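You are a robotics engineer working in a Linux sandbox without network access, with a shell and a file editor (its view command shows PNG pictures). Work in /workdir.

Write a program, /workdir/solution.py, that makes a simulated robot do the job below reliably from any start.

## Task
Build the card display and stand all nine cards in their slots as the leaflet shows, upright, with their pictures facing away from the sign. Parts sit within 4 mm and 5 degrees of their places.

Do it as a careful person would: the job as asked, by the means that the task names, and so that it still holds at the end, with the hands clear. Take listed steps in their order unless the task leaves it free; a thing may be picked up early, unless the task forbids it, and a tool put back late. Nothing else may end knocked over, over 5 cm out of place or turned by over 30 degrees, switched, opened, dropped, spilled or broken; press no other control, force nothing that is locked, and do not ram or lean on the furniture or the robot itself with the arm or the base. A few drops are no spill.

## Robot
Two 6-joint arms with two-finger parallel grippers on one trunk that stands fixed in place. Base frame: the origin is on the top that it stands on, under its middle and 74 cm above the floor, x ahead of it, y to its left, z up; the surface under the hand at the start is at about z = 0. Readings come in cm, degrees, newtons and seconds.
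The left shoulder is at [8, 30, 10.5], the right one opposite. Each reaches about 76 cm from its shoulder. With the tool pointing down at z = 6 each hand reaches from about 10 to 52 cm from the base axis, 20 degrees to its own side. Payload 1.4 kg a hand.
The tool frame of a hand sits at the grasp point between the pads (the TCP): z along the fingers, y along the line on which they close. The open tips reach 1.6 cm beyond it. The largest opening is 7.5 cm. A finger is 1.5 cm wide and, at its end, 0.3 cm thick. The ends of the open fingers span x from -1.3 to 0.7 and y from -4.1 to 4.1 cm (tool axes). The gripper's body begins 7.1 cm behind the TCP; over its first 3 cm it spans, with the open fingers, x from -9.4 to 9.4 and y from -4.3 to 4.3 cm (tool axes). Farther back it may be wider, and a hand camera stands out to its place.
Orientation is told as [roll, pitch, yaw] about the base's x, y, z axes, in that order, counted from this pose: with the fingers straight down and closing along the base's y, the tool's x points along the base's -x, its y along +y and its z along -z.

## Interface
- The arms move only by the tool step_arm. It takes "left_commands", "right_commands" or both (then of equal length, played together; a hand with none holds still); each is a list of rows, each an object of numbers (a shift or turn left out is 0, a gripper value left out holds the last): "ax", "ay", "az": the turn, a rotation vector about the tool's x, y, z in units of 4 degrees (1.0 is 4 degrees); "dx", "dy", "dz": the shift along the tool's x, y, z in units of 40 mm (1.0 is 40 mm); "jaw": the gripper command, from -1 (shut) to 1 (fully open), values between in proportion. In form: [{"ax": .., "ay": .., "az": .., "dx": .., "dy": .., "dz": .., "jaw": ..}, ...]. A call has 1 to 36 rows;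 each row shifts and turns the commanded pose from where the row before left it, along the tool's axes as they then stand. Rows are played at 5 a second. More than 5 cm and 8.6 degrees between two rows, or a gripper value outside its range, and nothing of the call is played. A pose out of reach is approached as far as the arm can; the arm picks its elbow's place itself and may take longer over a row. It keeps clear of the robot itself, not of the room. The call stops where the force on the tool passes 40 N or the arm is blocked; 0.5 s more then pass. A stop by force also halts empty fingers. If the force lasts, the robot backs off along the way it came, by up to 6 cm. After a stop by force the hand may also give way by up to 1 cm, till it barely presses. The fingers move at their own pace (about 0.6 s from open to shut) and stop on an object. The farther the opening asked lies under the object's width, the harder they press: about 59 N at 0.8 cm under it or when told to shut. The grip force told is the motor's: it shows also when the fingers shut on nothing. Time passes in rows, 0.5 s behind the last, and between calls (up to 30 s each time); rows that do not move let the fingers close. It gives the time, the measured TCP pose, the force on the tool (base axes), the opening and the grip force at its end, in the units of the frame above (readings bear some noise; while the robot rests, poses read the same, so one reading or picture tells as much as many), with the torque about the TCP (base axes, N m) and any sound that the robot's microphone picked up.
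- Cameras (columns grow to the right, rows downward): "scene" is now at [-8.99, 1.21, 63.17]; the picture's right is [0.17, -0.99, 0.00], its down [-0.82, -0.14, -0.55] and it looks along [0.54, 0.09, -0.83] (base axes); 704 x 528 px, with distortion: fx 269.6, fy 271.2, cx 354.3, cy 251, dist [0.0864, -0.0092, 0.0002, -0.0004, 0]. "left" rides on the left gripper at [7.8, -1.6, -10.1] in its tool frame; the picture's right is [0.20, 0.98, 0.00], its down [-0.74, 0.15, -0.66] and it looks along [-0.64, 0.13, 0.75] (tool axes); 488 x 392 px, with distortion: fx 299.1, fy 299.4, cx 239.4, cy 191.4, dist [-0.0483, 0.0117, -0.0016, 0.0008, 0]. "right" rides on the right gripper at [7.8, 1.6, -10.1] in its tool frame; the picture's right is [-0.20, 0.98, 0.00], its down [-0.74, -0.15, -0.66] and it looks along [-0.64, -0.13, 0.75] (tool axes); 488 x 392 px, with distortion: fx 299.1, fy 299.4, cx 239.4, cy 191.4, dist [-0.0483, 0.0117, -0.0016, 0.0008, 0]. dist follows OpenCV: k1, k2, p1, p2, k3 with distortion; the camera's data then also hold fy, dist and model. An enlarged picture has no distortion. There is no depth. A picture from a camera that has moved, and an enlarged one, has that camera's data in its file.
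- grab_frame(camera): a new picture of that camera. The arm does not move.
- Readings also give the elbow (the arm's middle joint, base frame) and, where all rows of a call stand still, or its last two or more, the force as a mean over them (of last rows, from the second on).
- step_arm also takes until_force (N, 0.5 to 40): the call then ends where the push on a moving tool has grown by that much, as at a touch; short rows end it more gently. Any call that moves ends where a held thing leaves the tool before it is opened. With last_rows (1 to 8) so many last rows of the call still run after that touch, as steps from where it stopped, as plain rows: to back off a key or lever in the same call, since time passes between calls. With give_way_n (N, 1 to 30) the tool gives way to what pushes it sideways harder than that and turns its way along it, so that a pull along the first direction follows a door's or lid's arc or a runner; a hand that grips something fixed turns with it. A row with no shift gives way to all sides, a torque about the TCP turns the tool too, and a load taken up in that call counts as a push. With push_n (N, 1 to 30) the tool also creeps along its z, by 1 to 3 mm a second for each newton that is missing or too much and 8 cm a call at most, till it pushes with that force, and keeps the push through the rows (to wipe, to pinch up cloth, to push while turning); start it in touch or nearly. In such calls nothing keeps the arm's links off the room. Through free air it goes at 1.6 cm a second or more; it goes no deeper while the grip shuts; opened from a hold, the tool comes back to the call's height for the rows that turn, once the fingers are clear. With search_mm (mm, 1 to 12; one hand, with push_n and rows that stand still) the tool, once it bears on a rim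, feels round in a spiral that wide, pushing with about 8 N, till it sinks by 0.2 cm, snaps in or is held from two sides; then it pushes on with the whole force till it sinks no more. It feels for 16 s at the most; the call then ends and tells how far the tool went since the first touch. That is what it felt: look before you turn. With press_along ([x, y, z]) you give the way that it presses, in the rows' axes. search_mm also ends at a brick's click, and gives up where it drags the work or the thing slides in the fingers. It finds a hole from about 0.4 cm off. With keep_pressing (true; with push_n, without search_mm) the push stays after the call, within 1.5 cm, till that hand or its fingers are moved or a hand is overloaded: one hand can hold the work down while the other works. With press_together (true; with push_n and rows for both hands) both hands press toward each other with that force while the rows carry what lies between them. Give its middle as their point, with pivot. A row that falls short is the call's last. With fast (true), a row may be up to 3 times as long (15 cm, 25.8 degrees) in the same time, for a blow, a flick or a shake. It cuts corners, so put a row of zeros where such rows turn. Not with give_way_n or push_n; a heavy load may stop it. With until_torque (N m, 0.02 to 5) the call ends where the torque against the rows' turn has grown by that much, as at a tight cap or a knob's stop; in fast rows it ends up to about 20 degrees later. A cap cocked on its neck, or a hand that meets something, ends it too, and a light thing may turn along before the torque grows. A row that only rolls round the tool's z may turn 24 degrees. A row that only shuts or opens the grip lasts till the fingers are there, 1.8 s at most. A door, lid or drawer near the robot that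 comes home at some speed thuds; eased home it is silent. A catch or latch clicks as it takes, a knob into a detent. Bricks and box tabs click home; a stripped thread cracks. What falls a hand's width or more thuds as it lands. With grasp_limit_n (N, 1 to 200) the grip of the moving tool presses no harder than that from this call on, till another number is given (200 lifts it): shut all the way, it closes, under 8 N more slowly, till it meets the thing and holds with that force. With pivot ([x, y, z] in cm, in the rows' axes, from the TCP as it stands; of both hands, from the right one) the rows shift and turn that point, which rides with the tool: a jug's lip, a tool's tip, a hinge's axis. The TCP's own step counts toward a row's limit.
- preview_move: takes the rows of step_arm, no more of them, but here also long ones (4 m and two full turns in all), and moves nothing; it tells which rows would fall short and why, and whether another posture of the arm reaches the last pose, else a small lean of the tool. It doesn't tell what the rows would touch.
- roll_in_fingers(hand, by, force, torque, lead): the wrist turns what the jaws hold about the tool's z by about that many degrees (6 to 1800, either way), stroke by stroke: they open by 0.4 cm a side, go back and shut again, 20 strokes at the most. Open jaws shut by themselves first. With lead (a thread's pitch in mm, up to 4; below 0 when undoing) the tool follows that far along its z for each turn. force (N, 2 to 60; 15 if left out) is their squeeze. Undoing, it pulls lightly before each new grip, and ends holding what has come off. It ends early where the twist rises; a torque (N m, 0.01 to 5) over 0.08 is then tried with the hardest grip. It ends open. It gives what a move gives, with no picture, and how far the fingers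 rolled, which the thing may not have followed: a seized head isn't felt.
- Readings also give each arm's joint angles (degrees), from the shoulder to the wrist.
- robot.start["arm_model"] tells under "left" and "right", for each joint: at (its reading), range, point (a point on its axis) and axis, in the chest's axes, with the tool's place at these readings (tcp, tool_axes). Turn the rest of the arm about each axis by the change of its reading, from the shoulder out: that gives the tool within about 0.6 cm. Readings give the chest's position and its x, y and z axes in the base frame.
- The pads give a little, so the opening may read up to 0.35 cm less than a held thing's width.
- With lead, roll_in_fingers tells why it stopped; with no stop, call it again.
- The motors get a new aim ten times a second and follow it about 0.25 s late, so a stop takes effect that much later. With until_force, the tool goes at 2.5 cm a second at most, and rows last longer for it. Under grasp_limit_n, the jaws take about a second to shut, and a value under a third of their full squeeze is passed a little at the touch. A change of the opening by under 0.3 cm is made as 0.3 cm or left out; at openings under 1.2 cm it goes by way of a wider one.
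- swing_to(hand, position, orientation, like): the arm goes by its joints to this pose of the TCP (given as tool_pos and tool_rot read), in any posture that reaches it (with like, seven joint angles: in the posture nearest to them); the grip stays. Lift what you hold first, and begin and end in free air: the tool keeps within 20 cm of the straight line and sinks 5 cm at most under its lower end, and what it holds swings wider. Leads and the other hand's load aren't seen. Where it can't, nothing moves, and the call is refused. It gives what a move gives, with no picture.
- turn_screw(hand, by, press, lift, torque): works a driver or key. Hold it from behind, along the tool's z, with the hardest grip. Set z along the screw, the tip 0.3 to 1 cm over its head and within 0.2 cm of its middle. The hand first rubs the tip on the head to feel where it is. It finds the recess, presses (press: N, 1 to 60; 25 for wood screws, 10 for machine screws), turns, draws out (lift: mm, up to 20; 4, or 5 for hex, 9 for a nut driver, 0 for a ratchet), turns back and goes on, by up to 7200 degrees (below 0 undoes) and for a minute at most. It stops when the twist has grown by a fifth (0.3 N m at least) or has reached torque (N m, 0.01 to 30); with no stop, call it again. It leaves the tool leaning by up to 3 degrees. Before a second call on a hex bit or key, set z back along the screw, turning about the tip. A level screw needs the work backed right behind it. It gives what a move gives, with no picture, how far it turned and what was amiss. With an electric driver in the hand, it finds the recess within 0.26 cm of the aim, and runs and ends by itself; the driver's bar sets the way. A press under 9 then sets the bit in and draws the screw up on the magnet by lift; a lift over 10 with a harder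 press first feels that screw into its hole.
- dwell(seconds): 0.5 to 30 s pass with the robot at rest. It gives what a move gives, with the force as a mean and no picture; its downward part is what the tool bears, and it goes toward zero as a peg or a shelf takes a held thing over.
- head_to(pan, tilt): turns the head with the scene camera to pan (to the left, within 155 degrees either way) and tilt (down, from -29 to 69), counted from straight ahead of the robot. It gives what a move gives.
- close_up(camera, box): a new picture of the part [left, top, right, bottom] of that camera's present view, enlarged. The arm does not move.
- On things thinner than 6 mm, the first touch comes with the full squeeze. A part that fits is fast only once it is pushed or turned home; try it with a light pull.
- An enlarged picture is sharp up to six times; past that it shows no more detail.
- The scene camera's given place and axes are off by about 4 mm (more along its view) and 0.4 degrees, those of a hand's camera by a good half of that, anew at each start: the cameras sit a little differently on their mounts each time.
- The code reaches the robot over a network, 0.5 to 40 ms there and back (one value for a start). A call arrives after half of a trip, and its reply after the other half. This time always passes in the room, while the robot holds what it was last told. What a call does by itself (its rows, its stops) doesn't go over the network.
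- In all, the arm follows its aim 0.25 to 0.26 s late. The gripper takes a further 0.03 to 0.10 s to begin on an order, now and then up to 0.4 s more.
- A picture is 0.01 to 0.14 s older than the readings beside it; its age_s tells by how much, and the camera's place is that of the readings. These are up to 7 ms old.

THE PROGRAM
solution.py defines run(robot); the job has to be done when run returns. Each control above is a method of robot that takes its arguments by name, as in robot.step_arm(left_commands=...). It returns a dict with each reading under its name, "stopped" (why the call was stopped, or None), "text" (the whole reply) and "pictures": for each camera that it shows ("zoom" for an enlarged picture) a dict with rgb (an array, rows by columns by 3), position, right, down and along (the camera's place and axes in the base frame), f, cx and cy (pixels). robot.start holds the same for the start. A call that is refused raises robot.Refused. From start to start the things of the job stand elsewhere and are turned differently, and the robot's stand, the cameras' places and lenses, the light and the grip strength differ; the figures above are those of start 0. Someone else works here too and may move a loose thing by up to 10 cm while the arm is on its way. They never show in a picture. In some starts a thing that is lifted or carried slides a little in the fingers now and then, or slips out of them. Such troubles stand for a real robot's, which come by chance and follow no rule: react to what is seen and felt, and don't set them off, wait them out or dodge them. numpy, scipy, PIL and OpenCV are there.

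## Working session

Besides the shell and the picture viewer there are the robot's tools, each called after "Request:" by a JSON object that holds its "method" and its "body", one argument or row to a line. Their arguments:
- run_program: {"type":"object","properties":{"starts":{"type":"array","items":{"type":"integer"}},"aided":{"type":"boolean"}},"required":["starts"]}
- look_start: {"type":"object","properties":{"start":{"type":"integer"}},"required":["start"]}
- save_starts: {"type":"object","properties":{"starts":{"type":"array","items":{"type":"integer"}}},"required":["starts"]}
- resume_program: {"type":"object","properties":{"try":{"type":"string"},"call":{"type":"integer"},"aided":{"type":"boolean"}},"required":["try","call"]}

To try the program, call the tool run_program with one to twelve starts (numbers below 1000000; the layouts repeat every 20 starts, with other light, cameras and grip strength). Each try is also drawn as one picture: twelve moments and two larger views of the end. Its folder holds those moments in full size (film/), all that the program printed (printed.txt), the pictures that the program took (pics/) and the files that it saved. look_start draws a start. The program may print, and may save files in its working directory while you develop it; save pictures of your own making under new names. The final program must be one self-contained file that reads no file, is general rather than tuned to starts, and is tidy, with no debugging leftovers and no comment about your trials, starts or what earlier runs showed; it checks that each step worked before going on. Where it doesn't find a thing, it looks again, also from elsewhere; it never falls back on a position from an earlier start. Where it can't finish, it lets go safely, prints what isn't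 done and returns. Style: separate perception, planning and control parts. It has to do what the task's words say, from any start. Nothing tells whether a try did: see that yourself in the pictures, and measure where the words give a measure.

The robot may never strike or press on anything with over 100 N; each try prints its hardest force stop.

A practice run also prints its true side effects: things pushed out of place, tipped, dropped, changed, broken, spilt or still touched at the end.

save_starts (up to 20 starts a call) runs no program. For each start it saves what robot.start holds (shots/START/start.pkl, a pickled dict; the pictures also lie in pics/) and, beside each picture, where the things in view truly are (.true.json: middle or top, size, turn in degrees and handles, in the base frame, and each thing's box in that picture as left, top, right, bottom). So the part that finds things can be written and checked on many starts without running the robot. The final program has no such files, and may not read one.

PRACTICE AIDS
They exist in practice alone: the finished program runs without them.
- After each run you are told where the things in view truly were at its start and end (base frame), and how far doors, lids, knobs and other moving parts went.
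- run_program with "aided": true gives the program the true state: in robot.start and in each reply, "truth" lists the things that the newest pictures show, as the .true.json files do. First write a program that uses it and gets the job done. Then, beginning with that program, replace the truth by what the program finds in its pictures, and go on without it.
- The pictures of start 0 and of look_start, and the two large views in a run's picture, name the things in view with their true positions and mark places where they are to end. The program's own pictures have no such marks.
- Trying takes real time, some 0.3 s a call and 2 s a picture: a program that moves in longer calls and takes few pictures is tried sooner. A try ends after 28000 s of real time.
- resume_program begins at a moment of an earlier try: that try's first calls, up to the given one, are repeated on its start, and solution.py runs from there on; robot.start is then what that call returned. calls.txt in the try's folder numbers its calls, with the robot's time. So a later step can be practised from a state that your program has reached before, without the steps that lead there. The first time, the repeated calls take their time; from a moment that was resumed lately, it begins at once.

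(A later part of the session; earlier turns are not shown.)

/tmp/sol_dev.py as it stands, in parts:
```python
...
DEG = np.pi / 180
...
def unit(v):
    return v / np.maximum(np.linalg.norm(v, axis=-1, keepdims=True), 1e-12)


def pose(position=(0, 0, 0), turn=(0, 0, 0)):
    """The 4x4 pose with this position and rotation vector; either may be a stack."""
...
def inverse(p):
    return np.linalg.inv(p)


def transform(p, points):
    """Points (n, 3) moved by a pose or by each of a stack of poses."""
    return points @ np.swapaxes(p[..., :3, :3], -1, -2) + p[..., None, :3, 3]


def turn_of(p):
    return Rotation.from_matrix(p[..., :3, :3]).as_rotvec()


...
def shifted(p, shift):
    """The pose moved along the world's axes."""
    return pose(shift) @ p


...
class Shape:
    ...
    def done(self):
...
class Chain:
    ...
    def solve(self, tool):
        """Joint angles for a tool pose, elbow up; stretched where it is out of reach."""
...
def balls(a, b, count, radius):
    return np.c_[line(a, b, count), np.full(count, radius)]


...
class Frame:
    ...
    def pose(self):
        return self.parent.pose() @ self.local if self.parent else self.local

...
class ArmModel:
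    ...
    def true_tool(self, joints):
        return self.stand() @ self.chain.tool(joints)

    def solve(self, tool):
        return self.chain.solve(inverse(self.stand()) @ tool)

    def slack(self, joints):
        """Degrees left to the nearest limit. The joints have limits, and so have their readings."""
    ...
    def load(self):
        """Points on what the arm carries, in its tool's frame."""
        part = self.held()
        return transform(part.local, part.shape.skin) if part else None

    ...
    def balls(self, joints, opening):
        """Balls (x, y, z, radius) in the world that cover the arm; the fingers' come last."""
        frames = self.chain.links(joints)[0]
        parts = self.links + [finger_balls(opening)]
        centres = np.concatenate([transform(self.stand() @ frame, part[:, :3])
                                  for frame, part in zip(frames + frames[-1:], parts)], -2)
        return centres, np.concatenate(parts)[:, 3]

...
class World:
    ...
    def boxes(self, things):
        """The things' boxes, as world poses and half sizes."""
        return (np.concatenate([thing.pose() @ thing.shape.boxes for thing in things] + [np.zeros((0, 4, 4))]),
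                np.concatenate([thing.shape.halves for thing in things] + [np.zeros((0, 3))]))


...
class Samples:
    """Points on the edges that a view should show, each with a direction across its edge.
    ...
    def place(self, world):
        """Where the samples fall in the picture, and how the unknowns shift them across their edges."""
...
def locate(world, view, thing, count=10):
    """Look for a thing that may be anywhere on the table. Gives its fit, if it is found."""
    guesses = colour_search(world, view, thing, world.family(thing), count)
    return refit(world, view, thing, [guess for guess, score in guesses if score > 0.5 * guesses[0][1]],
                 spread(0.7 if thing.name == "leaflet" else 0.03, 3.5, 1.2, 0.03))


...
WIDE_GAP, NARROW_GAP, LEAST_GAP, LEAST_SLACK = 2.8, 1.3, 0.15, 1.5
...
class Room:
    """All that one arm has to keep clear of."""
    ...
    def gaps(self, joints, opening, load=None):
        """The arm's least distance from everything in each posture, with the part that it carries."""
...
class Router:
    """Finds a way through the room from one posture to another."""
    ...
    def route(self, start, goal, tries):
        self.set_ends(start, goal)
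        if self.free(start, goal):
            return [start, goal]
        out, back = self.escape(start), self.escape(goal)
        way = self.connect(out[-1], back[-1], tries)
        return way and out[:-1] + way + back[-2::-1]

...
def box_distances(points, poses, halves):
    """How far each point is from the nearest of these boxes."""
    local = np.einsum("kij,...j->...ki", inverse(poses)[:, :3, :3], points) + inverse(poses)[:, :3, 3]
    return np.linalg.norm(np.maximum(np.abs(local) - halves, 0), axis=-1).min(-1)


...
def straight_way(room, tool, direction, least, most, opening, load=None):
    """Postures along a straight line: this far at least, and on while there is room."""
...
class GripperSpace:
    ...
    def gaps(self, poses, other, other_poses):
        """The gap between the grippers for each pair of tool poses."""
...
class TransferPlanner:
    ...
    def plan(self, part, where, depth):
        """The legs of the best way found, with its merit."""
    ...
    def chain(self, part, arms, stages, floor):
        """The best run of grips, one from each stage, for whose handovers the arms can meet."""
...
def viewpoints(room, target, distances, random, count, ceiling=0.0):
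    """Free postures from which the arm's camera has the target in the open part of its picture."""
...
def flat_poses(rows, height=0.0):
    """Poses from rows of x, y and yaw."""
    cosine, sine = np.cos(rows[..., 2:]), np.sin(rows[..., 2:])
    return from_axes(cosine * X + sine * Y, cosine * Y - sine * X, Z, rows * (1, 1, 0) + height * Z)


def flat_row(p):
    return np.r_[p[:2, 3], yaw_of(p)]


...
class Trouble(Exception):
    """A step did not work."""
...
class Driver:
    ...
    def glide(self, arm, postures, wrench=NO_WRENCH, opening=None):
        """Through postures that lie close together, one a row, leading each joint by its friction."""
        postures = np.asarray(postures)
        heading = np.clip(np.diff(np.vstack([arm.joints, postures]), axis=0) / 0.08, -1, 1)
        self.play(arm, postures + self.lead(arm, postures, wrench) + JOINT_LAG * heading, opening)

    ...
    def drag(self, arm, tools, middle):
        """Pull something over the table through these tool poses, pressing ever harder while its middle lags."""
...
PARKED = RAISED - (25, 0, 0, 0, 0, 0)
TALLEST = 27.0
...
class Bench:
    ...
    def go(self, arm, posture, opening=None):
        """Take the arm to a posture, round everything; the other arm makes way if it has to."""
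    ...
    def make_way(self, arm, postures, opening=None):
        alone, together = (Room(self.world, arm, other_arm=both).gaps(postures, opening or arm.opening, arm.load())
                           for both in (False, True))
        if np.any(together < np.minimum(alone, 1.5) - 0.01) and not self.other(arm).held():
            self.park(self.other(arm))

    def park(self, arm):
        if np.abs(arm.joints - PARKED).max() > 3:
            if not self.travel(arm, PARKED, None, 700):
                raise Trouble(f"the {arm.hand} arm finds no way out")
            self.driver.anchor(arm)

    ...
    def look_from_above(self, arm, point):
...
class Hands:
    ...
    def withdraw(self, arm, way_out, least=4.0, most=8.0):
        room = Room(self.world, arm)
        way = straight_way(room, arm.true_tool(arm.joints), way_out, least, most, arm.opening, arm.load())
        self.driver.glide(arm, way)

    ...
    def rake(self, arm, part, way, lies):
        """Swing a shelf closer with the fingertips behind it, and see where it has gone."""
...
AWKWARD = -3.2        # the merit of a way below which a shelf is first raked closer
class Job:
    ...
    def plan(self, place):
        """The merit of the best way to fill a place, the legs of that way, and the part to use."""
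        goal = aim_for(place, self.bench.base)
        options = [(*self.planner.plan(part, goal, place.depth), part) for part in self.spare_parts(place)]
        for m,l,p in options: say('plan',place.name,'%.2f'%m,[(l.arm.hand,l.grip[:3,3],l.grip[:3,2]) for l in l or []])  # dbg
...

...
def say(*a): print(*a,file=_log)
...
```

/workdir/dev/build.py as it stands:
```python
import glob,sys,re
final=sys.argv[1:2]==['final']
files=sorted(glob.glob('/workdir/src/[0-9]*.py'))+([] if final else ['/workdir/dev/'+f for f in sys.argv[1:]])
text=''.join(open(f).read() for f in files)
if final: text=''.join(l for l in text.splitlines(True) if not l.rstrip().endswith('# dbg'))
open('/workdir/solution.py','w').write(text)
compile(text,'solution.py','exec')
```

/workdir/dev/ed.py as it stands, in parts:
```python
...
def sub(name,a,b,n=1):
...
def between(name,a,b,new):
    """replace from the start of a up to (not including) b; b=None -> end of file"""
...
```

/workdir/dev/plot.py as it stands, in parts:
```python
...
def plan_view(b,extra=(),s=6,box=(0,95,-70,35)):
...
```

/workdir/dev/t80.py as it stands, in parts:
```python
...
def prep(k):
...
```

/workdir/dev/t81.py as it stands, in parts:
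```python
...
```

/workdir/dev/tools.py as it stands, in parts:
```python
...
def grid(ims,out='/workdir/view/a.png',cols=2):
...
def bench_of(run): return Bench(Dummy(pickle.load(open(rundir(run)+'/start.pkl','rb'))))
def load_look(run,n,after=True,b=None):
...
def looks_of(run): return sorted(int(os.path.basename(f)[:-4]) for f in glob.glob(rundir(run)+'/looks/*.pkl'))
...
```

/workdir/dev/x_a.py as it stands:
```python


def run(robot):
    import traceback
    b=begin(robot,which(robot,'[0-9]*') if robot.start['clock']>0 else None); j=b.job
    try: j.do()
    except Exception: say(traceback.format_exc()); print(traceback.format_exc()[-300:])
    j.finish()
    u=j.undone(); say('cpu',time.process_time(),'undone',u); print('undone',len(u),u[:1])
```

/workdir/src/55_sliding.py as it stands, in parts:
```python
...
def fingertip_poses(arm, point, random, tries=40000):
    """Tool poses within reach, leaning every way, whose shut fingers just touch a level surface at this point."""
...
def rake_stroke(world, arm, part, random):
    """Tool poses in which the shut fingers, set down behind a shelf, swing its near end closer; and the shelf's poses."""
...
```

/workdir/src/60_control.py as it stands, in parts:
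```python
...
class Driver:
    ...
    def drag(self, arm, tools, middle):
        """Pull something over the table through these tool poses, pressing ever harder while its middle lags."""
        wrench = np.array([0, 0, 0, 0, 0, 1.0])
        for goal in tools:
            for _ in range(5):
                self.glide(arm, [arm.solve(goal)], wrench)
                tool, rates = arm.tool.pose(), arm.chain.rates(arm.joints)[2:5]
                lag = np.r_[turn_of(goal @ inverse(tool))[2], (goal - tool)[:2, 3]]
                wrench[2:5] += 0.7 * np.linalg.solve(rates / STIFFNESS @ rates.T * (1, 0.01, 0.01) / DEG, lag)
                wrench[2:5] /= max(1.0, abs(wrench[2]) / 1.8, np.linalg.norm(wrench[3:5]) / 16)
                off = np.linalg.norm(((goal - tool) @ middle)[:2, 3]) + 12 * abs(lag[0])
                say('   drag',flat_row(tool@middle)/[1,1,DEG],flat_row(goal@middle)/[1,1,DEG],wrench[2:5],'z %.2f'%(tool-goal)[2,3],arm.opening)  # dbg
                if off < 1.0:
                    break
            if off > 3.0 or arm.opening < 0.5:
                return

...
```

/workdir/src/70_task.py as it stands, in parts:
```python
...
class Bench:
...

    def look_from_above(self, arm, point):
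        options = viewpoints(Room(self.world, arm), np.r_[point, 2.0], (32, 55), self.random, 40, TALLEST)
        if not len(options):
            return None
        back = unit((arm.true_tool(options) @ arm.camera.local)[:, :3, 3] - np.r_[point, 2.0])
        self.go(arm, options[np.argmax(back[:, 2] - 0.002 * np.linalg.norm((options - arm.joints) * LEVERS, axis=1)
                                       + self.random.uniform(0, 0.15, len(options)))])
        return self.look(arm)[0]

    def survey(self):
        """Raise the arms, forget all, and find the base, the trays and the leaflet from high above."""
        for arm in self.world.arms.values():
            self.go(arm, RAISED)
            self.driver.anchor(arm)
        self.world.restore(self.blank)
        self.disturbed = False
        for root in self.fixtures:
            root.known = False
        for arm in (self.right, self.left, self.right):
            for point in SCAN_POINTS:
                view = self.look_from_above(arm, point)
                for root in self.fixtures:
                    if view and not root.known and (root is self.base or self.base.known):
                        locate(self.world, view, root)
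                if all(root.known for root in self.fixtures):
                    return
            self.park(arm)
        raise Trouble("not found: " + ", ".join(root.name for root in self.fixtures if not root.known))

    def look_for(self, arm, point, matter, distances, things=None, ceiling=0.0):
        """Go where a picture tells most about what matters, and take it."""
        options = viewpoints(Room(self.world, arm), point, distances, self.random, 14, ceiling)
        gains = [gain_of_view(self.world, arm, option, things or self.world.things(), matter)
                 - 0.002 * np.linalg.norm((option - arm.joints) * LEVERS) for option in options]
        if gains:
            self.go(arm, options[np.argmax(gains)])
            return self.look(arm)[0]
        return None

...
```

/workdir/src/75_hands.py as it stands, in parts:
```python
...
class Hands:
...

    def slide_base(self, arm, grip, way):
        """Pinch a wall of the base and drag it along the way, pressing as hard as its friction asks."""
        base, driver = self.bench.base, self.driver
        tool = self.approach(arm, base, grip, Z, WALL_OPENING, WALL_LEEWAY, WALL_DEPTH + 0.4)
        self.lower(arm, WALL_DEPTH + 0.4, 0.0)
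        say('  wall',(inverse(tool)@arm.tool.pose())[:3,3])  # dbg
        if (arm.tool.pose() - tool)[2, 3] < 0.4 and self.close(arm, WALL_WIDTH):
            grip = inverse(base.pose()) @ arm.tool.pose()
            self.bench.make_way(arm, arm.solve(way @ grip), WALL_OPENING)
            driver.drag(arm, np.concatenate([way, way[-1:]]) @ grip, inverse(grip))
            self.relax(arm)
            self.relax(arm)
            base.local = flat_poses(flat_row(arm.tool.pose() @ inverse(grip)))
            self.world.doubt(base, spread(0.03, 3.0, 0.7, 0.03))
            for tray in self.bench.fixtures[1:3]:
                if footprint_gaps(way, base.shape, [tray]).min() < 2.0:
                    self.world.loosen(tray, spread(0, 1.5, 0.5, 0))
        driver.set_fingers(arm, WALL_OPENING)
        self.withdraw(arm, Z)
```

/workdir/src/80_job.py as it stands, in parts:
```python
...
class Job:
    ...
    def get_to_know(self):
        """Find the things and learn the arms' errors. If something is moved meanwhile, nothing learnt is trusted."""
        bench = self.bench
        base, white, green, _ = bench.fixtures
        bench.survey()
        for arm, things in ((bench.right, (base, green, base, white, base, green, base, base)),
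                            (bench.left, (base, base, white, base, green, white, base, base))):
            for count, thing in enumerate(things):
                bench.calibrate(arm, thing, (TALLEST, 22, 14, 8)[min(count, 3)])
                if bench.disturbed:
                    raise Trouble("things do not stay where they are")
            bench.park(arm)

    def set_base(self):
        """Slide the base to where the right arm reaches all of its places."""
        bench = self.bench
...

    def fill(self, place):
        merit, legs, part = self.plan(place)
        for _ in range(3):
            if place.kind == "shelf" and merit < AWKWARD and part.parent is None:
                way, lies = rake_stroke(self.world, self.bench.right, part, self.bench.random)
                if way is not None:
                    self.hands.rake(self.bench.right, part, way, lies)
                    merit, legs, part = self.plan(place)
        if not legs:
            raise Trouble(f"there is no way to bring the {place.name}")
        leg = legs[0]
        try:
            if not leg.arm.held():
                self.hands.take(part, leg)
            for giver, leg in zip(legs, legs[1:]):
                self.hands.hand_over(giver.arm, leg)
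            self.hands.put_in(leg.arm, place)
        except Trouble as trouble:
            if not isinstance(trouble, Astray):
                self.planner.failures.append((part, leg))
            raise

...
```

```bash
cd /workdir/dev; (python3 t81.py 10 11 12 13 14 > /tmp/o7 2>&1 & sleep 3; python3 t81.py 15 16 17 18 19 > /tmp/o8 2>&1; wait); cat /tmp/o7 /tmp/o8; sed -n 690,773p ../src/40_perception.py
```

```text
10 45/-1.5 P-2.0/1      |22/-1.8 P-2.2/1      | r31>25/-1.4 P-1.8/1  || 46/-1.5 P-1.8/1      |23/-1.5 P-2.1/1      | r31>25/-1.4 P-1.8/1 
11 41/-1.5 P-1.9/1      | r22>38/-1.2 P-1.6/1 | r31>23/-1.4 P-1.8/1  || 41/-1.5 P-1.8/1      | r22>38/-1.2 P-1.6/1 | r31>23/-1.4 P-1.8/1 
12 30/-1.5 P-1.9/1      | r22>30/-1.3 P-1.7/1 | r31>18/-1.9 P-2.5/1  || 35/-1.5 P-1.9/1      | r22>33/-1.3 P-1.7/1 | r31>19/-1.5 P-1.9/1 
13 33/-1.4 P-1.9/1      | r22>35/-1.2 P-1.6/1 | r31>23/-1.4 P-1.8/1  || 37/-1.4 P-1.8/1      | r22>36/-1.2 P-1.6/1 | r31>23/-1.4 P-1.8/1 
14 38/-1.4 P-1.8/1      | r22>38/-1.3 P-1.6/1 | r31>23/-1.4 P-1.8/1  || 41/-1.4 P-1.8/1      | r22>38/-1.3 P-1.6/1 | r31>23/-1.4 P-1.8/1 
15 29/-1.5 P-2.2/1      | r22>33/-1.3 P-1.7/1 | r31>19/-1.5 P-1.9/1  || 35/-1.5 P-1.9/1      | r22>34/-1.3 P-1.7/1 | r31>19/-1.5 P-1.9/1 
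16 31/-1.5 P-2.1/1      | r22>36/-1.3 P-1.6/1 | r31>21/-1.4 P-1.8/1  || 39/-1.5 P-1.8/1      | r22>42/-1.3 P-1.6/1 | r31>24/-1.4 P-1.8/1 
17 41/-1.4 P-1.8/1      |11/-2.2 P-2.6/1      | r31>27/-1.4 P-1.8/1  || 49/-1.4 P-1.8/1      |24/-1.8 P-2.6/1      | r31>27/-1.4 P-1.8/1 
18 40/-1.4 P-1.8/1      | r22>38/-1.3 P-1.7/1 | r31>23/-1.4 P-1.8/1  || 44/-1.4 P-1.8/1      | r22>38/-1.3 P-1.7/1 | r31>23/-1.4 P-1.8/1 
19 47/-1.5 P-2.0/1      | r22>42/-1.3 P-1.7/1 | r31>24/-1.7 P-2.1/1  || 54/-1.5 P-1.8/1      |18/-1.9 P-3.1/1      | r31>26/-1.4 P-1.8/1 
        level = inverse(guess) @ pose(transform(guess, thing.shape.middle[None])[0])
        world.loosen(thing, deviations, level if not thing.parent else np.eye(4) if thing.parent.shape else inverse(guess))
        if as_seen:
            middle, camera = guess @ level, view.camera.pose()
            sight = unit((middle - camera)[:3, 3])
            across = unit(np.cross(sight, camera[:3, 0]))
            ray = from_axes(across, np.cross(sight, across), sight, middle[:3, 3])
            world.loosen(thing, spread(0, 30, 30, 0), level)
            world.narrow(world.errors(thing, view.camera, ray, deviations)[2:5])
        fit = fit_view(world, view, things)
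        if fit.good and fit.total > 30 and fit.overall > least and fit.merit > best_merit:
            best, best_state, best_merit = fit, world.snapshot(), fit.merit
        world.restore(before)
    world.restore(best_state)
    return best


def track(world, view, root, things, deviations):
    """Fit things where they are thought to be; if that leaves edges unexplained, also as if they had been moved a little."""
    before = world.snapshot()
    fit = fit_view(world, view, things)
    if fit.total < (30 if root.parent else 60) or (fit.good and fit.weakest > 0.45):
        return fit
    after = world.snapshot()
    world.restore(before)
    moved = best_fit(world, view, root, [root.local], deviations, 0.65 if root.parent else 0.7)
    if moved and not (fit.good and (moved.merit < fit.merit + 4 or moved.weakest < fit.weakest + 0.15)):
        say('  tracked',root.name,'%.2f %.2f -> %.2f %.2f'%(fit.overall,fit.weakest,moved.overall,moved.weakest),(inverse(before[0][world.frames.index(root)])@root.local)[:3,3])  # dbg
        return moved
    world.restore(after)
    return fit


def twin_merits(world, view, part):
    """How well a view shows a part each way round."""
    before, merits = world.snapshot(), []
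    for twin in part.shape.twins:
        world.relabel(part, twin)
        merits.append(fit_view(world, view, [part]).merit)
        world.restore(before)
    return np.array(merits)


def floor_under(world, part, where):
    """The height of the table, tray or base that most of a part at this pose lies over."""
    poses, halves = world.boxes([thing for thing in world.things() if thing is not part])
    tops = poses[:, 2, 3] + np.sum(np.abs(poses[:, 2, :3]) * halves, 1)
    points = transform(where, part.shape.skin)
    over = hidden_by_boxes(99999 * Z, points * (1, 1, 0), poses[tops < 2.7], halves[tops < 2.7])
    return np.percentile((over * tops[tops < 2.7]).max(1, initial=0), 60)


def locate_part(world, view, part, near):
    """Look round a point for a part that has been moved aside or has fallen. Gives its fit, if it is found."""
    last, shape, guesses = part.pose(), part.shape, []
    for _, guess in outline_search(world, view, part, shifted(shape.rests, 0.5 * Z), near, 14):
        to_eye = (view.camera.pose() - guess)[:3, 3]
        if abs(guess[2, 0]) > 0.5 or guess[:3, 0] @ last[:3, 0] > 0:      # a sign rolls; it does not turn end for end
            guesses.append(shifted(guess, (floor_under(world, part, guess) - 0.5) * to_eye / to_eye[2]))
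    guesses = [home for home, _ in part.homes] + [guess @ twin for guess in guesses[:6] for twin in shape.twins]
    fit = refit(world, view, part, guesses, spread(2.0, 2.5, 0.6, 0.3))
    if fit:
        part.depth = max([depth for home, depth in part.homes if np.abs(part.pose() - home).max() < 0.7], default=0.0)
    return fit


def locate(world, view, thing, count=10):
    """Look for a thing that may be anywhere on the table. Gives its fit, if it is found."""
    guesses = colour_search(world, view, thing, world.family(thing), count)
    return refit(world, view, thing, [guess for guess, score in guesses if score > 0.5 * guesses[0][1]],
                 spread(0.7 if thing.name == "leaflet" else 0.03, 3.5, 1.2, 0.03))


def refit(world, view, thing, guesses, deviations):
    """Put a thing at the best of these poses in the world, if a view shows enough of it there."""
    before, parent, known = world.snapshot(), thing.parent, thing.known
    thing.known = True
    world.attach(thing, None, thing.pose(), np.zeros(6))
    fit = best_fit(world, view, thing, guesses, deviations, 0.72 if thing.shape.weight else 0.6, as_seen=True)
    if fit and fit.total > 45 and fit.merit > (22 if thing.shape.weight else 12 if thing.name == "leaflet" else 45):
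        return fit
    thing.parent, thing.known = parent, known
    world.restore(before)
    return None
```

```bash
cd /workdir; ls shots | head -30; python3 - <<'E'
import json,glob
for s in (7,8,0):
    for f in glob.glob(f'shots/{s}/pics/*.true.json')+glob.glob(f'shots/{s}/*.true.json'):
        d=json.load(open(f)); 
        L=d if isinstance(d,list) else d.get('things',d)
        for t in L:
            if 'leaf' in json.dumps(t): print(s,f.split('/')[-1],t)
E
```

```text
0
1
10
11
12
13
14
15
16
17
18
19
2
3
4
5
6
7
8
9
```

```bash
cd /workdir; ls shots/7 shots/7/pics; python3 - <<'E'
import json,glob
f=glob.glob('shots/7/**/*.true.json',recursive=True)
for g in f:
    d=json.load(open(g)); L=d if isinstance(d,list) else d.get('things',d)
    print(g,[t.get('name') if isinstance(t,dict) else t for t in L])
E
ls runs/046_start47; grep -n "def fit_view" -A75 src/40_perception.py | head -130
```

```text
shots/7:
pics
start.pkl

shots/7/pics:
000_left.json
000_left.png
000_left.true.json
000_right.json
000_right.png
000_right.true.json
000_scene.json
000_scene.png
000_scene.true.json
shots/7/pics/000_scene.true.json ['display base', 'stepped side', 'sign post', 'stepped side', 'sign post', 'display sign', 'card shelf', 'red tree card', 'blue star card', 'yellow bauble card', 'card shelf', 'green heart card', 'pink snowman card', 'purple wreath card', 'card shelf', 'orange gift card']
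shots/7/pics/000_right.true.json ['display base', 'stepped side', 'sign post', 'stepped side', 'sign post', 'display sign', 'card shelf', 'red tree card', 'blue star card', 'yellow bauble card', 'card shelf', 'green heart card', 'pink snowman card', 'purple wreath card', 'card shelf', 'orange gift card']
shots/7/pics/000_left.true.json ['display base', 'stepped side', 'sign post', 'stepped side', 'sign post', 'display sign', 'card shelf', 'red tree card', 'blue star card', 'yellow bauble card', 'card shelf', 'green heart card', 'pink snowman card', 'purple wreath card', 'card shelf', 'orange gift card']
calls.txt
cp_fill149.pkl
cp_fill203.pkl
cp_get_to_know59.pkl
cp_hand_over171.pkl
cp_set_base114.pkl
cp_take122.pkl
cp_take157.pkl
film
film.png
log.txt
looks
pics
plays.pkl
printed.txt
solution.py
start.pkl
565:def fit_view(world, view, things, seed=0):
566-    """Correct the world by the edges of these things in a view; leave it alone if they aren't found."""
567-    random, before = np.random.default_rng(seed), world.snapshot()
568-    samples = Samples(world, view, things, 5.0)
569-    if len(samples.rows) < 12:
570-        return Fit(samples, 0.0)
571-    values, vectors = np.linalg.eigh(world.covariance)
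572-    root = vectors * np.sqrt(np.maximum(values, 0))
573-    _, sizes, modes = np.linalg.svd(samples.rates(world) @ root / np.sqrt(len(samples.rows)), full_matrices=False)
574-    modes = root @ modes[:max(1, np.sum(sizes > 0.01))].T
575-    state, reach = np.zeros(modes.shape[1]), min(3.5 * np.linalg.norm(sizes), 45.0)
576-    while reach > 2.5:
577-        state += search_modes(samples, samples.rates(world) @ modes, state, reach + 2, random)
578-        world.restore(before, modes @ state)
579-        samples, reach = Samples(world, view, things, 5.0), reach / 3 if reach > 14 else 0
580-        if len(samples.rows) < 12:
581-            world.restore(before)
582-            return Fit(samples, 0.0)
583-    for tolerances in ((2.5, 1.6), (1.2, 0.8)):
584-        step, information = refine_modes(samples, samples.rates(world) @ modes, state, tolerances)
585-        state += step
586-        world.restore(before, modes @ state)
587-        samples.place(world)
588-    fit = Fit(samples, np.sqrt(max(state @ state - len(state), 0)))
589-    if fit.good:
590-        world.covariance -= modes @ (np.eye(len(state)) - np.linalg.inv(np.eye(len(state)) + information)) @ modes.T
591-    else:
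592-        world.restore(before)
593-    return fit
594-
595-
596-
597-SEARCH_X, SEARCH_Y = np.arange(-10.0, 105.0), np.arange(-80.0, 60.0)
598-
599-
600-def colour_search(world, view, root, things, count):
601-    """Where on the table the colours in a view suggest these things, kept as they are about their root."""
602-    to_camera, to_root = inverse(view.camera.pose()), inverse(root.pose())
603-    spots = np.vstack([np.c_[transform(to_root @ thing.pose(), thing.shape.spots[:, :3]), thing.shape.spots[:, 3:]]
604-                       for thing in things])
605-    spots[:, 2] = np.round(spots[:, 2])
606-    cells = np.stack(np.meshgrid(SEARCH_X, SEARCH_Y, indexing="ij"), -1).reshape(-1, 2)
607-    others = [thing for thing in world.things() if thing not in things]
608-    covered = {paint: view.covered_by(world, [thing for thing in others
609-                                              if likeness(np.array(COLOURS[thing.shape.paint]), int(paint)) > 0.03])
610-               for paint in np.unique(spots[:, 3])}
611-    maps = {}
612-    for height, paint in np.unique(spots[:, 2:4], axis=0):
613-        pixels = view.project(transform(to_camera, np.c_[cells, np.full(len(cells), height)]))
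614-        shown = view.shows(pixels, covered[paint])
615-        match = np.zeros(len(cells), np.float32)
616-        match[shown] = likeness(view.colours(pixels[None, shown])[0], int(paint)) - 0.3
617-        match = cv2.dilate(match.reshape(len(SEARCH_X), -1), np.ones((2, 2))) if height > 5 else match
618-        maps[height, paint] = np.pad(match.reshape(len(SEARCH_X), -1), 40)
619-    yaws = np.arange(0, 360, 5) * DEG
620-    scores = np.zeros((len(yaws), len(SEARCH_X), len(SEARCH_Y)), np.float32)
621-    for score, yaw in zip(scores, yaws):
622-        steps = np.rint(transform(pose(turn=yaw * Z), spots[:, :3])[:, :2]).astype(int) + 40
623-        for (i, j), (height, paint, weight) in zip(steps, spots[:, 2:]):
624-            score += weight * maps[height, paint][i:i + len(SEARCH_X), j:j + len(SEARCH_Y)]
625-    scores = ndimage.gaussian_filter(scores, 0.6, mode="wrap") / (0.7 * np.maximum(spots[:, 4], 0).sum())
626-    peaks = np.argwhere((scores == ndimage.maximum_filter(scores, (7, 5, 5), mode="wrap")) & (scores > 0.12))
627-    peaks = peaks[np.argsort(-scores[tuple(peaks.T)])[:count]]
628-    return [(pose((SEARCH_X[i], SEARCH_Y[j], root.pose()[2, 3]), yaws[k] * Z), scores[k, i, j]) for k, i, j in peaks]
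629-
630-
631-CELL, DIRECTIONS = 0.3, 12        # of the maps in which outlines are sought
632-NEARBY, LONGEST = 60, 50          # in cells: how far a thing is sought from a point, and how far it reaches from its middle
633-
634-
635-def edge_maps(world, view, thing, centre, height):
636-    """A view laid out flat at this height round a point: for each direction, how strong the edges across it are."""
637-    offsets = np.arange(-NEARBY - LONGEST, NEARBY + LONGEST + 1) * CELL
638-    points = np.stack(np.broadcast_arrays(centre[0] + offsets[:, None], centre[1] + offsets, height), -1)
639-    pixels = view.project(transform(inverse(view.camera.pose()), points))
640-    flat = np.sqrt(view.colours(pixels) + 10)
```

```bash
cd /workdir/dev; cat > t82.py <<'E'
from tools import *
rows={}
for f in sorted(glob.glob('/workdir/runs/0[34]*/cp_set_base*')):
    run=f.split('/')[-2]; s=pickle.load(open(f,'rb'))[1]
    L=[fr for fr in s['frames'] if fr[0]=='leaflet'][0][2]
    rows.setdefault(int(run.split('start')[1])%20,[]).append(np.r_[flat_row(L)/[1,1,DEG],L[2,3],turn_of(inverse(flat_poses(flat_row(L)))@L)[:2]/DEG].round(1))
for k in sorted(rows):
    if len(rows[k])>1: print(k,*rows[k][-4:])
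E
python3 t82.py; cd ..; grep -n "look" runs/046_start47/log.txt | head -30 | cut -c1-110
```

```text
1 [ 56.9 -46.8 128.3   0.   -1.2   0.9] [ 55.6 -47.3 128.5   0.1  -1.2  -1.1] [ 55.6 -47.6 128.5   0.   -0.6  -0.4]
2 [ 41.5 -39.1 145.7  -0.   -0.8  -1.9] [ 41.  -39.6 145.5   0.1  -0.9   0.5] [ 40.3 -39.7 144.9   0.    0.5  -1.1]
3 [ 48.6 -45.  145.    0.   -0.3  -1.2] [ 50.1 -46.3 143.8   0.   -0.5   0.8]
4 [ 55.1 -48.1 138.7   0.   -1.1  -1. ] [ 51.4 -50.1 139.7   0.   -0.4  -0.8]
8 [ 50.5 -44.1 124.7   0.   -0.6   0.1] [ 50.4 -44.4 125.6   0.    0.4   0.3]
11 [ 48.1 -51.  125.    0.   -0.3   0.2] [ 48.2 -50.9 125.    0.   -0.3   0.3] [ 48.1 -51.1 125.4   0.   -0.1   0.7]
12 [ 53.4 -48.7 122.    0.1  -0.6  -0.5] [ 53.4 -49.  122.2   0.   -0.3   0.9]
14 [ 55.5 -49.6 138.9   0.   -0.2  -0.1] [ 55.5 -49.5 138.9   0.   -0.2  -0.2]
15 [ 51.8 -46.6 136.5   0.   -0.1  -0.3] [ 51.8 -46.5 136.7   0.   -0.2   0.1] [ 51.9 -46.5 136.8   0.   -0.1   0. ]
17 [ 54.1 -46.4 136.1   0.   -0.8   0.3] [ 61.5 -54.  135.5  -0.    0.9   0.2]
18 [ 52.9 -51.7 129.8   0.   -0.6   1.4] [ 52.5 -51.8 130.    0.    0.3   0.2]
2:  [6] look right z1.0 
3:  [8] look right z1.0 base 113/1.00 green tray 456/0.92
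4:  [10] look right z1.0 base 63/0.77 green tray 203/0.88
5:  [12] look right z1.0 base 98/0.91
6:  [15] look right z1.0 base 31/1.00 green tray 516/0.82
7:  [18] look right z1.0 base 130/0.87 green tray 48/0.81
8:  [20] look right z1.0 base 6/1.00X
9:  [22] look right z1.0 base 203/0.84 white tray 498/0.75 green tray 75/0.84
10:  [25] look right z1.0 base 63/0.90 green tray 509/0.84
11:  [27] look right z1.0 base 252/0.78 white tray 39/0.88
12:  [29] look right z1.0 white tray 513/0.79
13:  [31] look right z1.0 base 259/0.77 white tray 244/0.59 green tray 168/0.61
14:  [33] look right z1.0 base 60/0.92 green tray 313/0.94
15:  [35] look right z1.0 base 241/0.74 white tray 50/0.89
16:  [37] look right z1.0 base 167/0.77 white tray 318/0.71 green tray 78/0.86
17:  [41] look left z1.0 base 168/0.95 white tray 347/0.78 green tray 332/0.90
18:  [43] look left z1.0 base 177/0.91 white tray 324/0.75 green tray 257/0.90
19:  [45] look left z1.0 base 137/0.90 white tray 780/0.86 green tray 119/0.73
20:  [47] look left z1.0 base 191/0.82 white tray 334/0.90 green tray 257/0.72
22:  [50] look left z1.0 white tray 731/0.88
23:  [53] look left z1.0 base 101/0.79 white tray 403/0.81 green tray 78/0.89
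24:  [56] look left z1.0 base 205/0.92 white tray 512/0.85 green tray 315/0.95
28:  [61] look right z1.0 base 72/1.00 green tray 134/0.95
75:  [113] look right z1.0 base 202/0.81 white tray 103/0.78
82:  [116] look left z1.0 white tray 425/0.83
86:  [121] look left z1.0 white tray 293/0.89 side 70/0.82
90:  [125] look left z1.0 base 30/0.97 side 69/0.81 shelf 94/0.99 shelf 88/0.81 sign 75/0.67
93:  [127] look right z1.9 base 96/0.46X white tray 18/0.61 side 66/0.50X
95:  [128] look right z3.0 base 124/0.21X white tray 11/0.18X side 55/0.67
97:  [129] look right z3.4 base 13/0.05X side 18/0.52X
```

```bash
cd /workdir/dev; cat > t83.py <<'E'
from tools import *
import sol_dev
sol_dev.say=lambda *a:None
for run in sys.argv[1:]:
    b=bench_of(run); c=0; print(run)
    for n in looks_of(run):
        if n<30: continue
        b,a,v=load_look(run,n,True,b)
        if v.focal[0]>1.1*a.lens.focal[0]: continue
        sm=Samples(b.world,v,[b.leaflet],5.0)
        if len(sm.rows)<90: continue
        old=flat_row(b.leaflet.local)/[1,1,DEG]
        f=locate(b.world,v,b.leaflet)
        cam=(inverse(b.leaflet.local)@v.camera.pose())[:3,3]
        print(' ',n,a.hand,len(sm.rows),cam.round(0),old.round(1) if not c else '',(flat_row(b.leaflet.local)/[1,1,DEG]).round(1) if f else None,f and '%d %.2f %.1f'%(f.total,f.overall,f.merit)); c+=1
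        if c>7: break
E
(python3 t83.py 041_start37 046_start47 046_start48 > /tmp/o7 2>&1 & sleep 3; python3 t83.py 045_start44 045_start43 041_start22 > /tmp/o8 2>&1; wait); cat /tmp/o7 /tmp/o8
```

```text
041_start37
  43 left 117 [ 71. -30.  15.] [ 61.5 -53.9 135.5] [ 53.3 -45.6 135.4] 114 0.99 61.5
  50 left 118 [ 57. -27.  27.]  [ 53.4 -45.8 135.1] 92 1.00 50.6
  129 right 113 [ 49. -23.  17.]  [ 53.3 -46.3 134.7] 79 0.95 39.4
  143 right 126 [ 49. -24.  12.]  [ 53.4 -46.4 135. ] 92 0.88 39.6
  177 right 94 [51. -2. 10.]  [ 56.4 -50.2 136.5] 110 0.88 47.2
  362 right 151 [54.  0. 27.]  [ 56.6 -49.2 135.4] 134 0.82 49.7
  380 right 110 [55. -0. 20.]  [ 57.  -49.6 135.8] 93 0.89 40.7
046_start47
  61 right 109 [30. -9. 20.] [ 49.9 -41.7 133. ] None None
  174 right 145 [44. -1.  9.]  [ 51.4 -43.8 134. ] 121 0.76 37.4
  196 right 104 [77.  2.  4.]  [ 71.  -70.9 128.5] 89 0.87 37.7
046_start48
  35 right 92 [56. -1. 16.] [ 50.3 -44.3 125.5] [ 51.  -45.4 125.8] 79 0.80 27.7
  183 right 119 [44.  5. 11.]  None None
  204 right 103 [44.  5.  6.]  None None
045_start44
Traceback (most recent call last):
  File "/workdir/dev/t83.py", line 10, in <module>
    sm=Samples(b.world,v,[b.leaflet],5.0)
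  File "/tmp/sol_dev.py", line 947, in __init__
    owner = np.array([blockers.index(thing) for thing in things])[self.owner[keep]]
                      ~~~~~~~~~~~~~~^^^^^^^
ValueError: <sol_dev.Frame object at 0x7f8ecdc16cf0> is not in list
```

```bash
cd /workdir/dev; cat > t84.py <<'E'
from t80 import *
for k in (0,2,7,17,11):
    b,j=prep(k); face=b.leaflet.pose()@b.leaflet.shape.boxes[0]
    for arm in (b.left,b.right):
        o=viewpoints(Room(b.world,arm),face[:3,3],(32,55),b.random,40,TALLEST)
        cam=(arm.true_tool(o)@arm.camera.local)[:,:3,3]; back=unit(cam-face[:3,3]); d=-back@face[:3,1]; i=np.argsort(-d)[:3]
        print(k,arm.hand,len(o),d[i],cam[i].round(0).tolist())
E
python3 t84.py
```

```text
0 left 3 [0.69 0.66 0.17] [[40.0, -2.0, 35.0], [37.0, -3.0, 39.0], [8.0, -16.0, 38.0]]
0 right 25 [0.69 0.6  0.6 ] [[40.0, -32.0, 40.0], [36.0, -33.0, 42.0], [36.0, -32.0, 39.0]]
2 left 30 [0.86 0.83 0.81] [[36.0, -1.0, 37.0], [35.0, 3.0, 36.0], [32.0, -2.0, 40.0]]
2 right 2 [0.69 0.53] [[30.0, -28.0, 42.0], [22.0, -26.0, 36.0]]
7 left 8 [0.73 0.69 0.66] [[42.0, 2.0, 35.0], [39.0, 1.0, 39.0], [36.0, -3.0, 41.0]]
7 right 22 [0.63 0.56 0.55] [[38.0, -30.0, 42.0], [32.0, -17.0, 35.0], [37.0, -34.0, 46.0]]
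17 left 0 [] []
17 right 40 [0.62 0.57 0.51] [[47.0, -31.0, 39.0], [45.0, -29.0, 36.0], [40.0, -18.0, 31.0]]
11 left 0 [] []
11 right 39 [0.69 0.66 0.64] [[43.0, -40.0, 43.0], [40.0, -36.0, 40.0], [39.0, -33.0, 38.0]]
```

```bash
cd /workdir; cp -r src src_046; cat dev/ed.py; sed -n 1,133p src/30_kinematics.py | grep -n "def \|^[A-Z_, ]* =" ; grep -n "def balls" -A14 src/40_perception.py src/30_kinematics.py | head -50; grep -n "class Frame" -A22 src/40_perception.py; grep -n "def attach" -A12 src/40_perception.py
```

```text
import glob
def sub(name,a,b,n=1):
    f=glob.glob('/workdir/src/%s*'%name)[0] if name[0].isdigit() else name
    s=open(f).read(); assert a in s,(f,a); open(f,'w').write(s.replace(a,b) if n==0 else s.replace(a,b,n))
def between(name,a,b,new):
    """replace from the start of a up to (not including) b; b=None -> end of file"""
    f=glob.glob('/workdir/src/%s*'%name)[0] if name[0].isdigit() else name
    s=open(f).read(); i=s.index(a); j=len(s) if b is None else s.index(b,i+1); open(f,'w').write(s[:i]+new+s[j:])
6:TOOL_DOWN = np.diag([-1.0, 1.0, -1.0])
7:MOVING_JOINTS = [0, 1, 3, 4, 5, 6]
8:SQUARE = np.array([0.0, 0.0, 90.0, 0.0, 90.0, 0.0])   # upper arm upright, tool level
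9:OPEN = 7.5
12:def read_pose(position, angles):
18:def pose_angles(p):
25:    def __init__(self, start, hand):
48:    def links(self, joints):
66:    def tool(self, joints):
69:    def solve(self, tool):
90:    def rates(self, joints):
97:def balls(a, b, count, radius):
101:FINGER_TIP, FINGER_ROOT = 1.6, -6.6
102:FINGER_OUTLINE = [(FINGER_TIP, 0.7, -0.7), (0.0, 0.8, -1.8), (-2.0, 0.9, -3.5), (-4.0, 1.0, -5.6),
106:def finger_thickness(z):
110:def finger_balls(opening):
123:def link_balls(camera_side):
src/40_perception.py:125:    def balls(self, joints, opening):
src/40_perception.py-126-        """Balls (x, y, z, radius) in the world that cover the arm; the fingers' come last."""
src/40_perception.py-127-        frames = self.chain.links(joints)[0]
src/40_perception.py-128-        parts = self.links + [finger_balls(opening)]
src/40_perception.py-129-        centres = np.concatenate([transform(self.stand() @ frame, part[:, :3])
src/40_perception.py-130-                                  for frame, part in zip(frames + frames[-1:], parts)], -2)
src/40_perception.py-131-        return centres, np.concatenate(parts)[:, 3]
src/40_perception.py-132-
src/40_perception.py-133-    def finger_planes(self):
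src/40_perception.py-134-        """The fingers and the plate behind them as convex solids in the tool frame."""
src/40_perception.py-135-        solids = []
src/40_perception.py-136-        for side in (-1, 1):
src/40_perception.py-137-            corners = [(x, side * (self.opening / 2 + out), z) for z, *edges in FINGER_OUTLINE[::5]
src/40_perception.py-138-                       for x in edges for out in (0, finger_thickness(z))]
src/40_perception.py-139-            solids.append(np.unique(ConvexHull(corners).equations.round(6), axis=0))
--
src/30_kinematics.py:97:def balls(a, b, count, radius):
src/30_kinematics.py-98-    return np.c_[line(a, b, count), np.full(count, radius)]
src/30_kinematics.py-99-
src/30_kinematics.py-100-
src/30_kinematics.py-101-FINGER_TIP, FINGER_ROOT = 1.6, -6.6
src/30_kinematics.py-102-FINGER_OUTLINE = [(FINGER_TIP, 0.7, -0.7), (0.0, 0.8, -1.8), (-2.0, 0.9, -3.5), (-4.0, 1.0, -5.6),
src/30_kinematics.py-103-                  (-5.4, 1.1, -7.8), (FINGER_ROOT, 1.2, -9.4)]       # z, and x of both edges
src/30_kinematics.py-104-
src/30_kinematics.py-105-
src/30_kinematics.py-106-def finger_thickness(z):
src/30_kinematics.py-107-    return np.interp(z, [FINGER_ROOT, FINGER_TIP], [2.4, 0.3])
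src/30_kinematics.py-108-
src/30_kinematics.py-109-
src/30_kinematics.py-110-def finger_balls(opening):
src/30_kinematics.py-111-    rows = []
11:class Frame:
12-    """A pose relative to a parent, with six unknowns in the filter."""
13-
14-    def __init__(self, world, name, parent, local, shape=None):
15-        self.name, self.parent, self.local, self.shape = name, parent, local, shape
16-        self.known = True
17-        self.depth = 0.0        # how deep a part stands in what holds it
18-        self.width = 0.0        # how thick it is where it was last gripped
19-        self.homes = []         # poses, each with its depth, into which it may fall back from the fingers
20-        self.unknowns = slice(6 * len(world.frames), 6 * len(world.frames) + 6)
21-        world.frames.append(self)
22-
23-    def pose(self):
24-        return self.parent.pose() @ self.local if self.parent else self.local
25-
26-    def twists(self):
27-        """The world twist that each unknown gives to this frame."""
28-        return adjoint(self.pose())
29-
30-    def nudge(self, change):
31-        self.local = self.local @ pose(change[3:], change[:3])
32-
33-    def lineage(self):
196:    def attach(self, frame, parent, local, deviations):
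197-        frame.parent, frame.local = parent, local
198-        self.doubt(frame, deviations)
199-
200-    def detach(self, frame):
201-        """From now on a frame no longer moves with its parent."""
202-        change = np.eye(len(self.covariance))
203-        change[frame.unknowns] = adjoint(inverse(frame.pose())) @ self.twists(frame)
204-        frame.parent, frame.local, self.covariance = None, frame.pose(), change @ self.covariance @ change.T
205-
206-    def relabel(self, frame, turn):
207-        """Give a symmetric thing's frame another of its equal poses."""
208-        frame.local, change = frame.local @ turn, adjoint(inverse(turn))
```

```bash
cd /workdir/dev; cat > e6.py <<'E'
from ed import *
open('/workdir/src/55_sliding.py','a').write('''

LEAFLET_TOUCH, LEAFLET_PIVOT = np.array([16.0, 2.6, 4.5]), np.array([-20.0, 8.0, 0.0])
LEAFLET_PUSH = 4.5       # one end goes this far, so that the leaflet's middle stays well within 5 cm of its place


def leaflet_stroke(world, arm, leaflet, random):
    """Tool poses in which the shut fingers push the leaflet's near end back a little; and the leaflet's pose then."""
    now = leaflet.pose()
    end = np.sign(transform(inverse(now), arm.chain.foot[None])[0, 0])
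    tip, pivot = transform(now, np.array([LEAFLET_TOUCH, LEAFLET_PIVOT]) * (end, 1, 1))
    tools, room = fingertip_poses(arm, tip, random), Room(world, arm, [leaflet], other_arm=False)
    shifts, ratings = np.outer(np.arange(-2.0, LEAFLET_PUSH + 0.1, 0.5), now[:3, 1]), []
    for shift, pushed in ((shifts[0] + 4 * Z, 0), (shifts[0], 0), (0 * Z, 0), (shifts[-1], shifts[-1])):
        postures = arm.solve(shifted(tools, shift))
        centres, radii = arm.balls(postures, 0.0)
        to_leaflet = box_distances(centres - pushed, *world.boxes([leaflet])) - radii
        to_leaflet[np.linalg.norm(centres - tip - shift, axis=-1) < 4] = np.inf
        ratings += [to_leaflet.min(1), room.gaps(postures, 0.0), arm.slack(postures) / 6]
    merits = np.nan_to_num(np.min(ratings, 0), nan=-1.0)
    say('leaflet stroke',(merits>0.5).sum(),np.array(ratings)[:,merits.argmax()].round(1),tools[merits.argmax()][:3,2]@now[:3,:3])  # dbg
    if merits.max(initial=0) < 0.5:
        return None, None
    swing = pose(pivot, end * LEAFLET_PUSH / np.linalg.norm(tip - pivot) * Z) @ pose(-pivot)
    return shifted(tools[merits.argmax()], shifts), swing @ now
''')
sub('70','''    def look_from_above(self, arm, point):
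        options = viewpoints(Room(self.world, arm), np.r_[point, 2.0], (32, 55), self.random, 40, TALLEST)
        if not len(options):
            return None
        back = unit((arm.true_tool(options) @ arm.camera.local)[:, :3, 3] - np.r_[point, 2.0])
        self.go(arm, options[np.argmax(back[:, 2] - 0.002''','''    def look_from(self, side, arm, target):
        """Take a picture of a point from high up, as nearly from this side as can be."""
        options = viewpoints(Room(self.world, arm), target, (32, 55), self.random, 40, TALLEST)
        if not len(options):
            return None
        back = unit((arm.true_tool(options) @ arm.camera.local)[:, :3, 3] - target)
        self.go(arm, options[np.argmax(back @ side - 0.002''')
sub('70','self.look_from_above(arm, point)','self.look_from(Z, arm, np.r_[point, 2.0])',0)
sub('70','''    def look_for(self,''','''    def measure_leaflet(self):
        """Locate the leaflet with its whole face in view; from the side, one of its panels may be taken for another."""
        for arm in (self.right, self.left, self.right):
            face = self.leaflet.pose() @ self.leaflet.shape.boxes[0]
            view = self.look_from(-face[:3, 1], arm, face[:3, 3])
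            before = flat_row(self.leaflet.local)/[1,1,DEG]  # dbg
            fit = view and locate(self.world, view, self.leaflet)
            say('leaflet',before,flat_row(self.leaflet.local)/[1,1,DEG],fit and (fit.total,fit.overall,fit.merit))  # dbg
            if fit and fit.overall > 0.8:
                return

    def look_for(self,''')
sub('70','''                if all(root.known for root in self.fixtures):
                    return
''','''                if all(root.known for root in self.fixtures):
                    return self.measure_leaflet()
''')
sub('75','''    def slide_base(self''','''    def push_leaflet(self, arm, way, pushed):
        """Push the leaflet with the fingertips to this pose, and see where it has gone."""
        bench, driver = self.bench, self.driver
        way_in = straight_way(Room(self.world, arm, other_arm=False), way[0], Z, 4, 9, 0.0)
        bench.make_way(arm, way_in, 0.0)
        bench.go(arm, way_in[-1], 0.0)
        driver.glide(arm, way_in[::-1])
        bench.leaflet.homes.append((bench.leaflet.pose(), 0.0))
        bench.leaflet.local = pushed
        driver.drag(arm, way, np.eye(4))
        driver.glide(arm, arm.solve(way[-3:3:-1]))
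        self.withdraw(arm, Z)
        bench.measure_leaflet()

    def slide_base(self''')
sub('60','''        wrench = np.array([0, 0, 0, 0, 0, 1.0])
''','''        wrench, opening = np.array([0, 0, 0, 0, 0, 1.0]), arm.opening
''')
sub('60','arm.opening < 0.5:','arm.opening < opening - 0.9:')
sub('60','"""Pull something over','"""Move something over')
between('80','    def fill(self, place):','        if not legs:','''    def make_room(self, shelf):
        """Rake a shelf closer to the right arm, or else push the leaflet out of its way. Tells whether either was done."""
        bench, arm = self.bench, self.bench.right
        way, lies = rake_stroke(self.world, arm, shelf, bench.random)
        if way is not None:
            self.hands.rake(arm, shelf, way, lies)
        elif not bench.leaflet.homes:
            way, pushed = leaflet_stroke(self.world, arm, bench.leaflet, bench.random)
            if way is not None:
                self.hands.push_leaflet(arm, way, pushed)
        return way is not None

    def fill(self, place):
        merit, legs, part = self.plan(place)
        for _ in range(4):
            if place.kind != "shelf" or merit > AWKWARD or part.parent or not self.make_room(part):
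                break
            merit, legs, part = self.plan(place)
''')
sub('80','''                    raise Trouble("things do not stay where they are")
            bench.park(arm)
''','''                    raise Trouble("things do not stay where they are")
            if arm is bench.right:
                bench.measure_leaflet()
            bench.park(arm)
''')
E
python3 e6.py; cat > t85.py <<'E'
from plot import *
from t80 import cps,prep
sol_dev.say=print
ims=[]
for k in range(20):
    b,j=prep(k); t0=time.time(); way,p=leaflet_stroke(b.world,b.right,b.leaflet,b.random)
    if way is None: print(k,'none'); continue
    w=straight_way(Room(b.world,b.right,other_arm=False),way[0],Z,4,9,0.0)
    r=Router(Room(b.world,b.right),0,NARROW_GAP,b.random).route(PARKED,w[-1],150)
    print(k,len(w),r and len(r),'%.1fs'%(time.time()-t0))
    if k in (7,8): ims.append(plan_view(b,[(b.right,b.right.solve(way[4]),(0,0,255))]))
grid(ims)
E
python3 t85.py
```

```text
leaflet stroke 162 [6.  5.4 3.1 3.9 2.8 4.5 2.2 2.8 4.9 2.2 4.3 5.6] [-0.35  0.23 -0.91]
0 20 2 1.3s
leaflet stroke 236 [6.1 6.  4.2 4.1 2.6 5.6 2.4 3.5 6.2 2.4 3.2 7.5] [-0.64  0.28 -0.72]
1 20 2 1.2s
leaflet stroke 201 [5.4 4.6 3.3 3.4 1.6 4.2 1.7 3.4 3.6 1.7 2.6 2.2] [-0.36  0.26 -0.89]
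2 20 2 1.1s
leaflet stroke 332 [6.4 5.6 4.1 4.3 2.6 5.6 2.6 3.7 6.  2.6 4.2 5.8] [-0.37  0.36 -0.85]
3 20 2 1.2s
leaflet stroke 509 [6.8 6.2 3.2 4.8 3.6 4.6 3.  4.2 5.2 3.  4.7 5.6] [-0.42  0.51 -0.75]
4 20 2 1.2s
leaflet stroke 303 [6.1 5.  3.3 4.  2.6 4.8 2.3 3.6 5.1 2.3 4.7 5.3] [-0.32  0.3  -0.9 ]
5 20 2 1.3s
leaflet stroke 421 [6.6 5.2 3.8 4.6 3.1 5.2 2.9 3.5 5.8 2.9 4.5 6. ] [-0.52  0.48 -0.71]
6 20 2 1.2s
leaflet stroke 127 [6.1 5.4 2.3 4.  2.6 3.8 2.3 2.8 4.2 2.3 4.4 5. ] [-0.34  0.25 -0.9 ]
7 20 2 1.1s
leaflet stroke 114 [5.8 5.5 2.1 3.8 2.5 3.5 2.  3.8 3.9 2.  4.5 4.8] [-0.4   0.18 -0.9 ]
8 20 2 1.2s
leaflet stroke 203 [6.3 5.3 2.4 4.3 2.4 3.9 2.6 2.4 4.3 2.6 4.3 5.1] [-0.28  0.36 -0.89]
9 20 2 1.1s
leaflet stroke 244 [6.1 6.9 4.  4.1 4.1 5.5 2.3 4.2 5.9 2.3 4.4 6.4] [-0.47  0.22 -0.86]
10 20 2 1.2s
leaflet stroke 308 [6.2 7.1 2.7 4.2 4.3 4.1 2.5 4.3 4.5 2.5 4.3 5.3] [-0.33  0.3  -0.89]
11 20 2 1.1s
leaflet stroke 201 [5.9 8.3 2.6 3.8 4.3 4.  2.1 4.3 4.5 2.1 4.2 5.5] [-0.37  0.17 -0.91]
12 20 2 1.2s
leaflet stroke 262 [6.2 7.  3.5 4.2 4.4 4.9 2.5 4.4 5.5 2.5 4.3 6.5] [-0.44  0.28 -0.85]
13 20 2 1.1s
leaflet stroke 386 [6.5 7.  5.2 4.5 3.6 6.6 2.8 3.6 7.2 2.8 4.5 6.4] [-0.58  0.38 -0.72]
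14 20 2 1.1s
leaflet stroke 206 [6.2 6.1 3.  4.2 3.4 4.4 2.5 3.5 4.9 2.5 4.5 5.9] [-0.43  0.31 -0.85]
15 20 2 1.2s
leaflet stroke 197 [6.2 6.4 4.4 4.2 3.7 5.8 2.5 3.6 6.2 2.5 4.3 7.2] [-0.48  0.23 -0.85]
16 20 2 1.1s
leaflet stroke 417 [6.6 6.6 3.2 4.6 2.8 4.2 2.9 3.5 5.4 2.9 4.5 5.9] [-0.61  0.47 -0.64]
17 20 2 1.2s
leaflet stroke 355 [6.5 5.7 3.  4.5 2.9 4.4 2.8 3.9 5.  2.8 4.5 6. ] [-0.52  0.41 -0.75]
18 20 2 1.2s
leaflet stroke 207 [5.3 7.1 3.9 3.9 4.2 5.3 2.2 4.2 5.7 2.2 4.3 6.6] [-0.48  0.16 -0.86]
19 20 2 1.2s
```

```bash
cd /workdir/dev; python3 build.py x_common.py x_a.py
```

```text
(no output)
```

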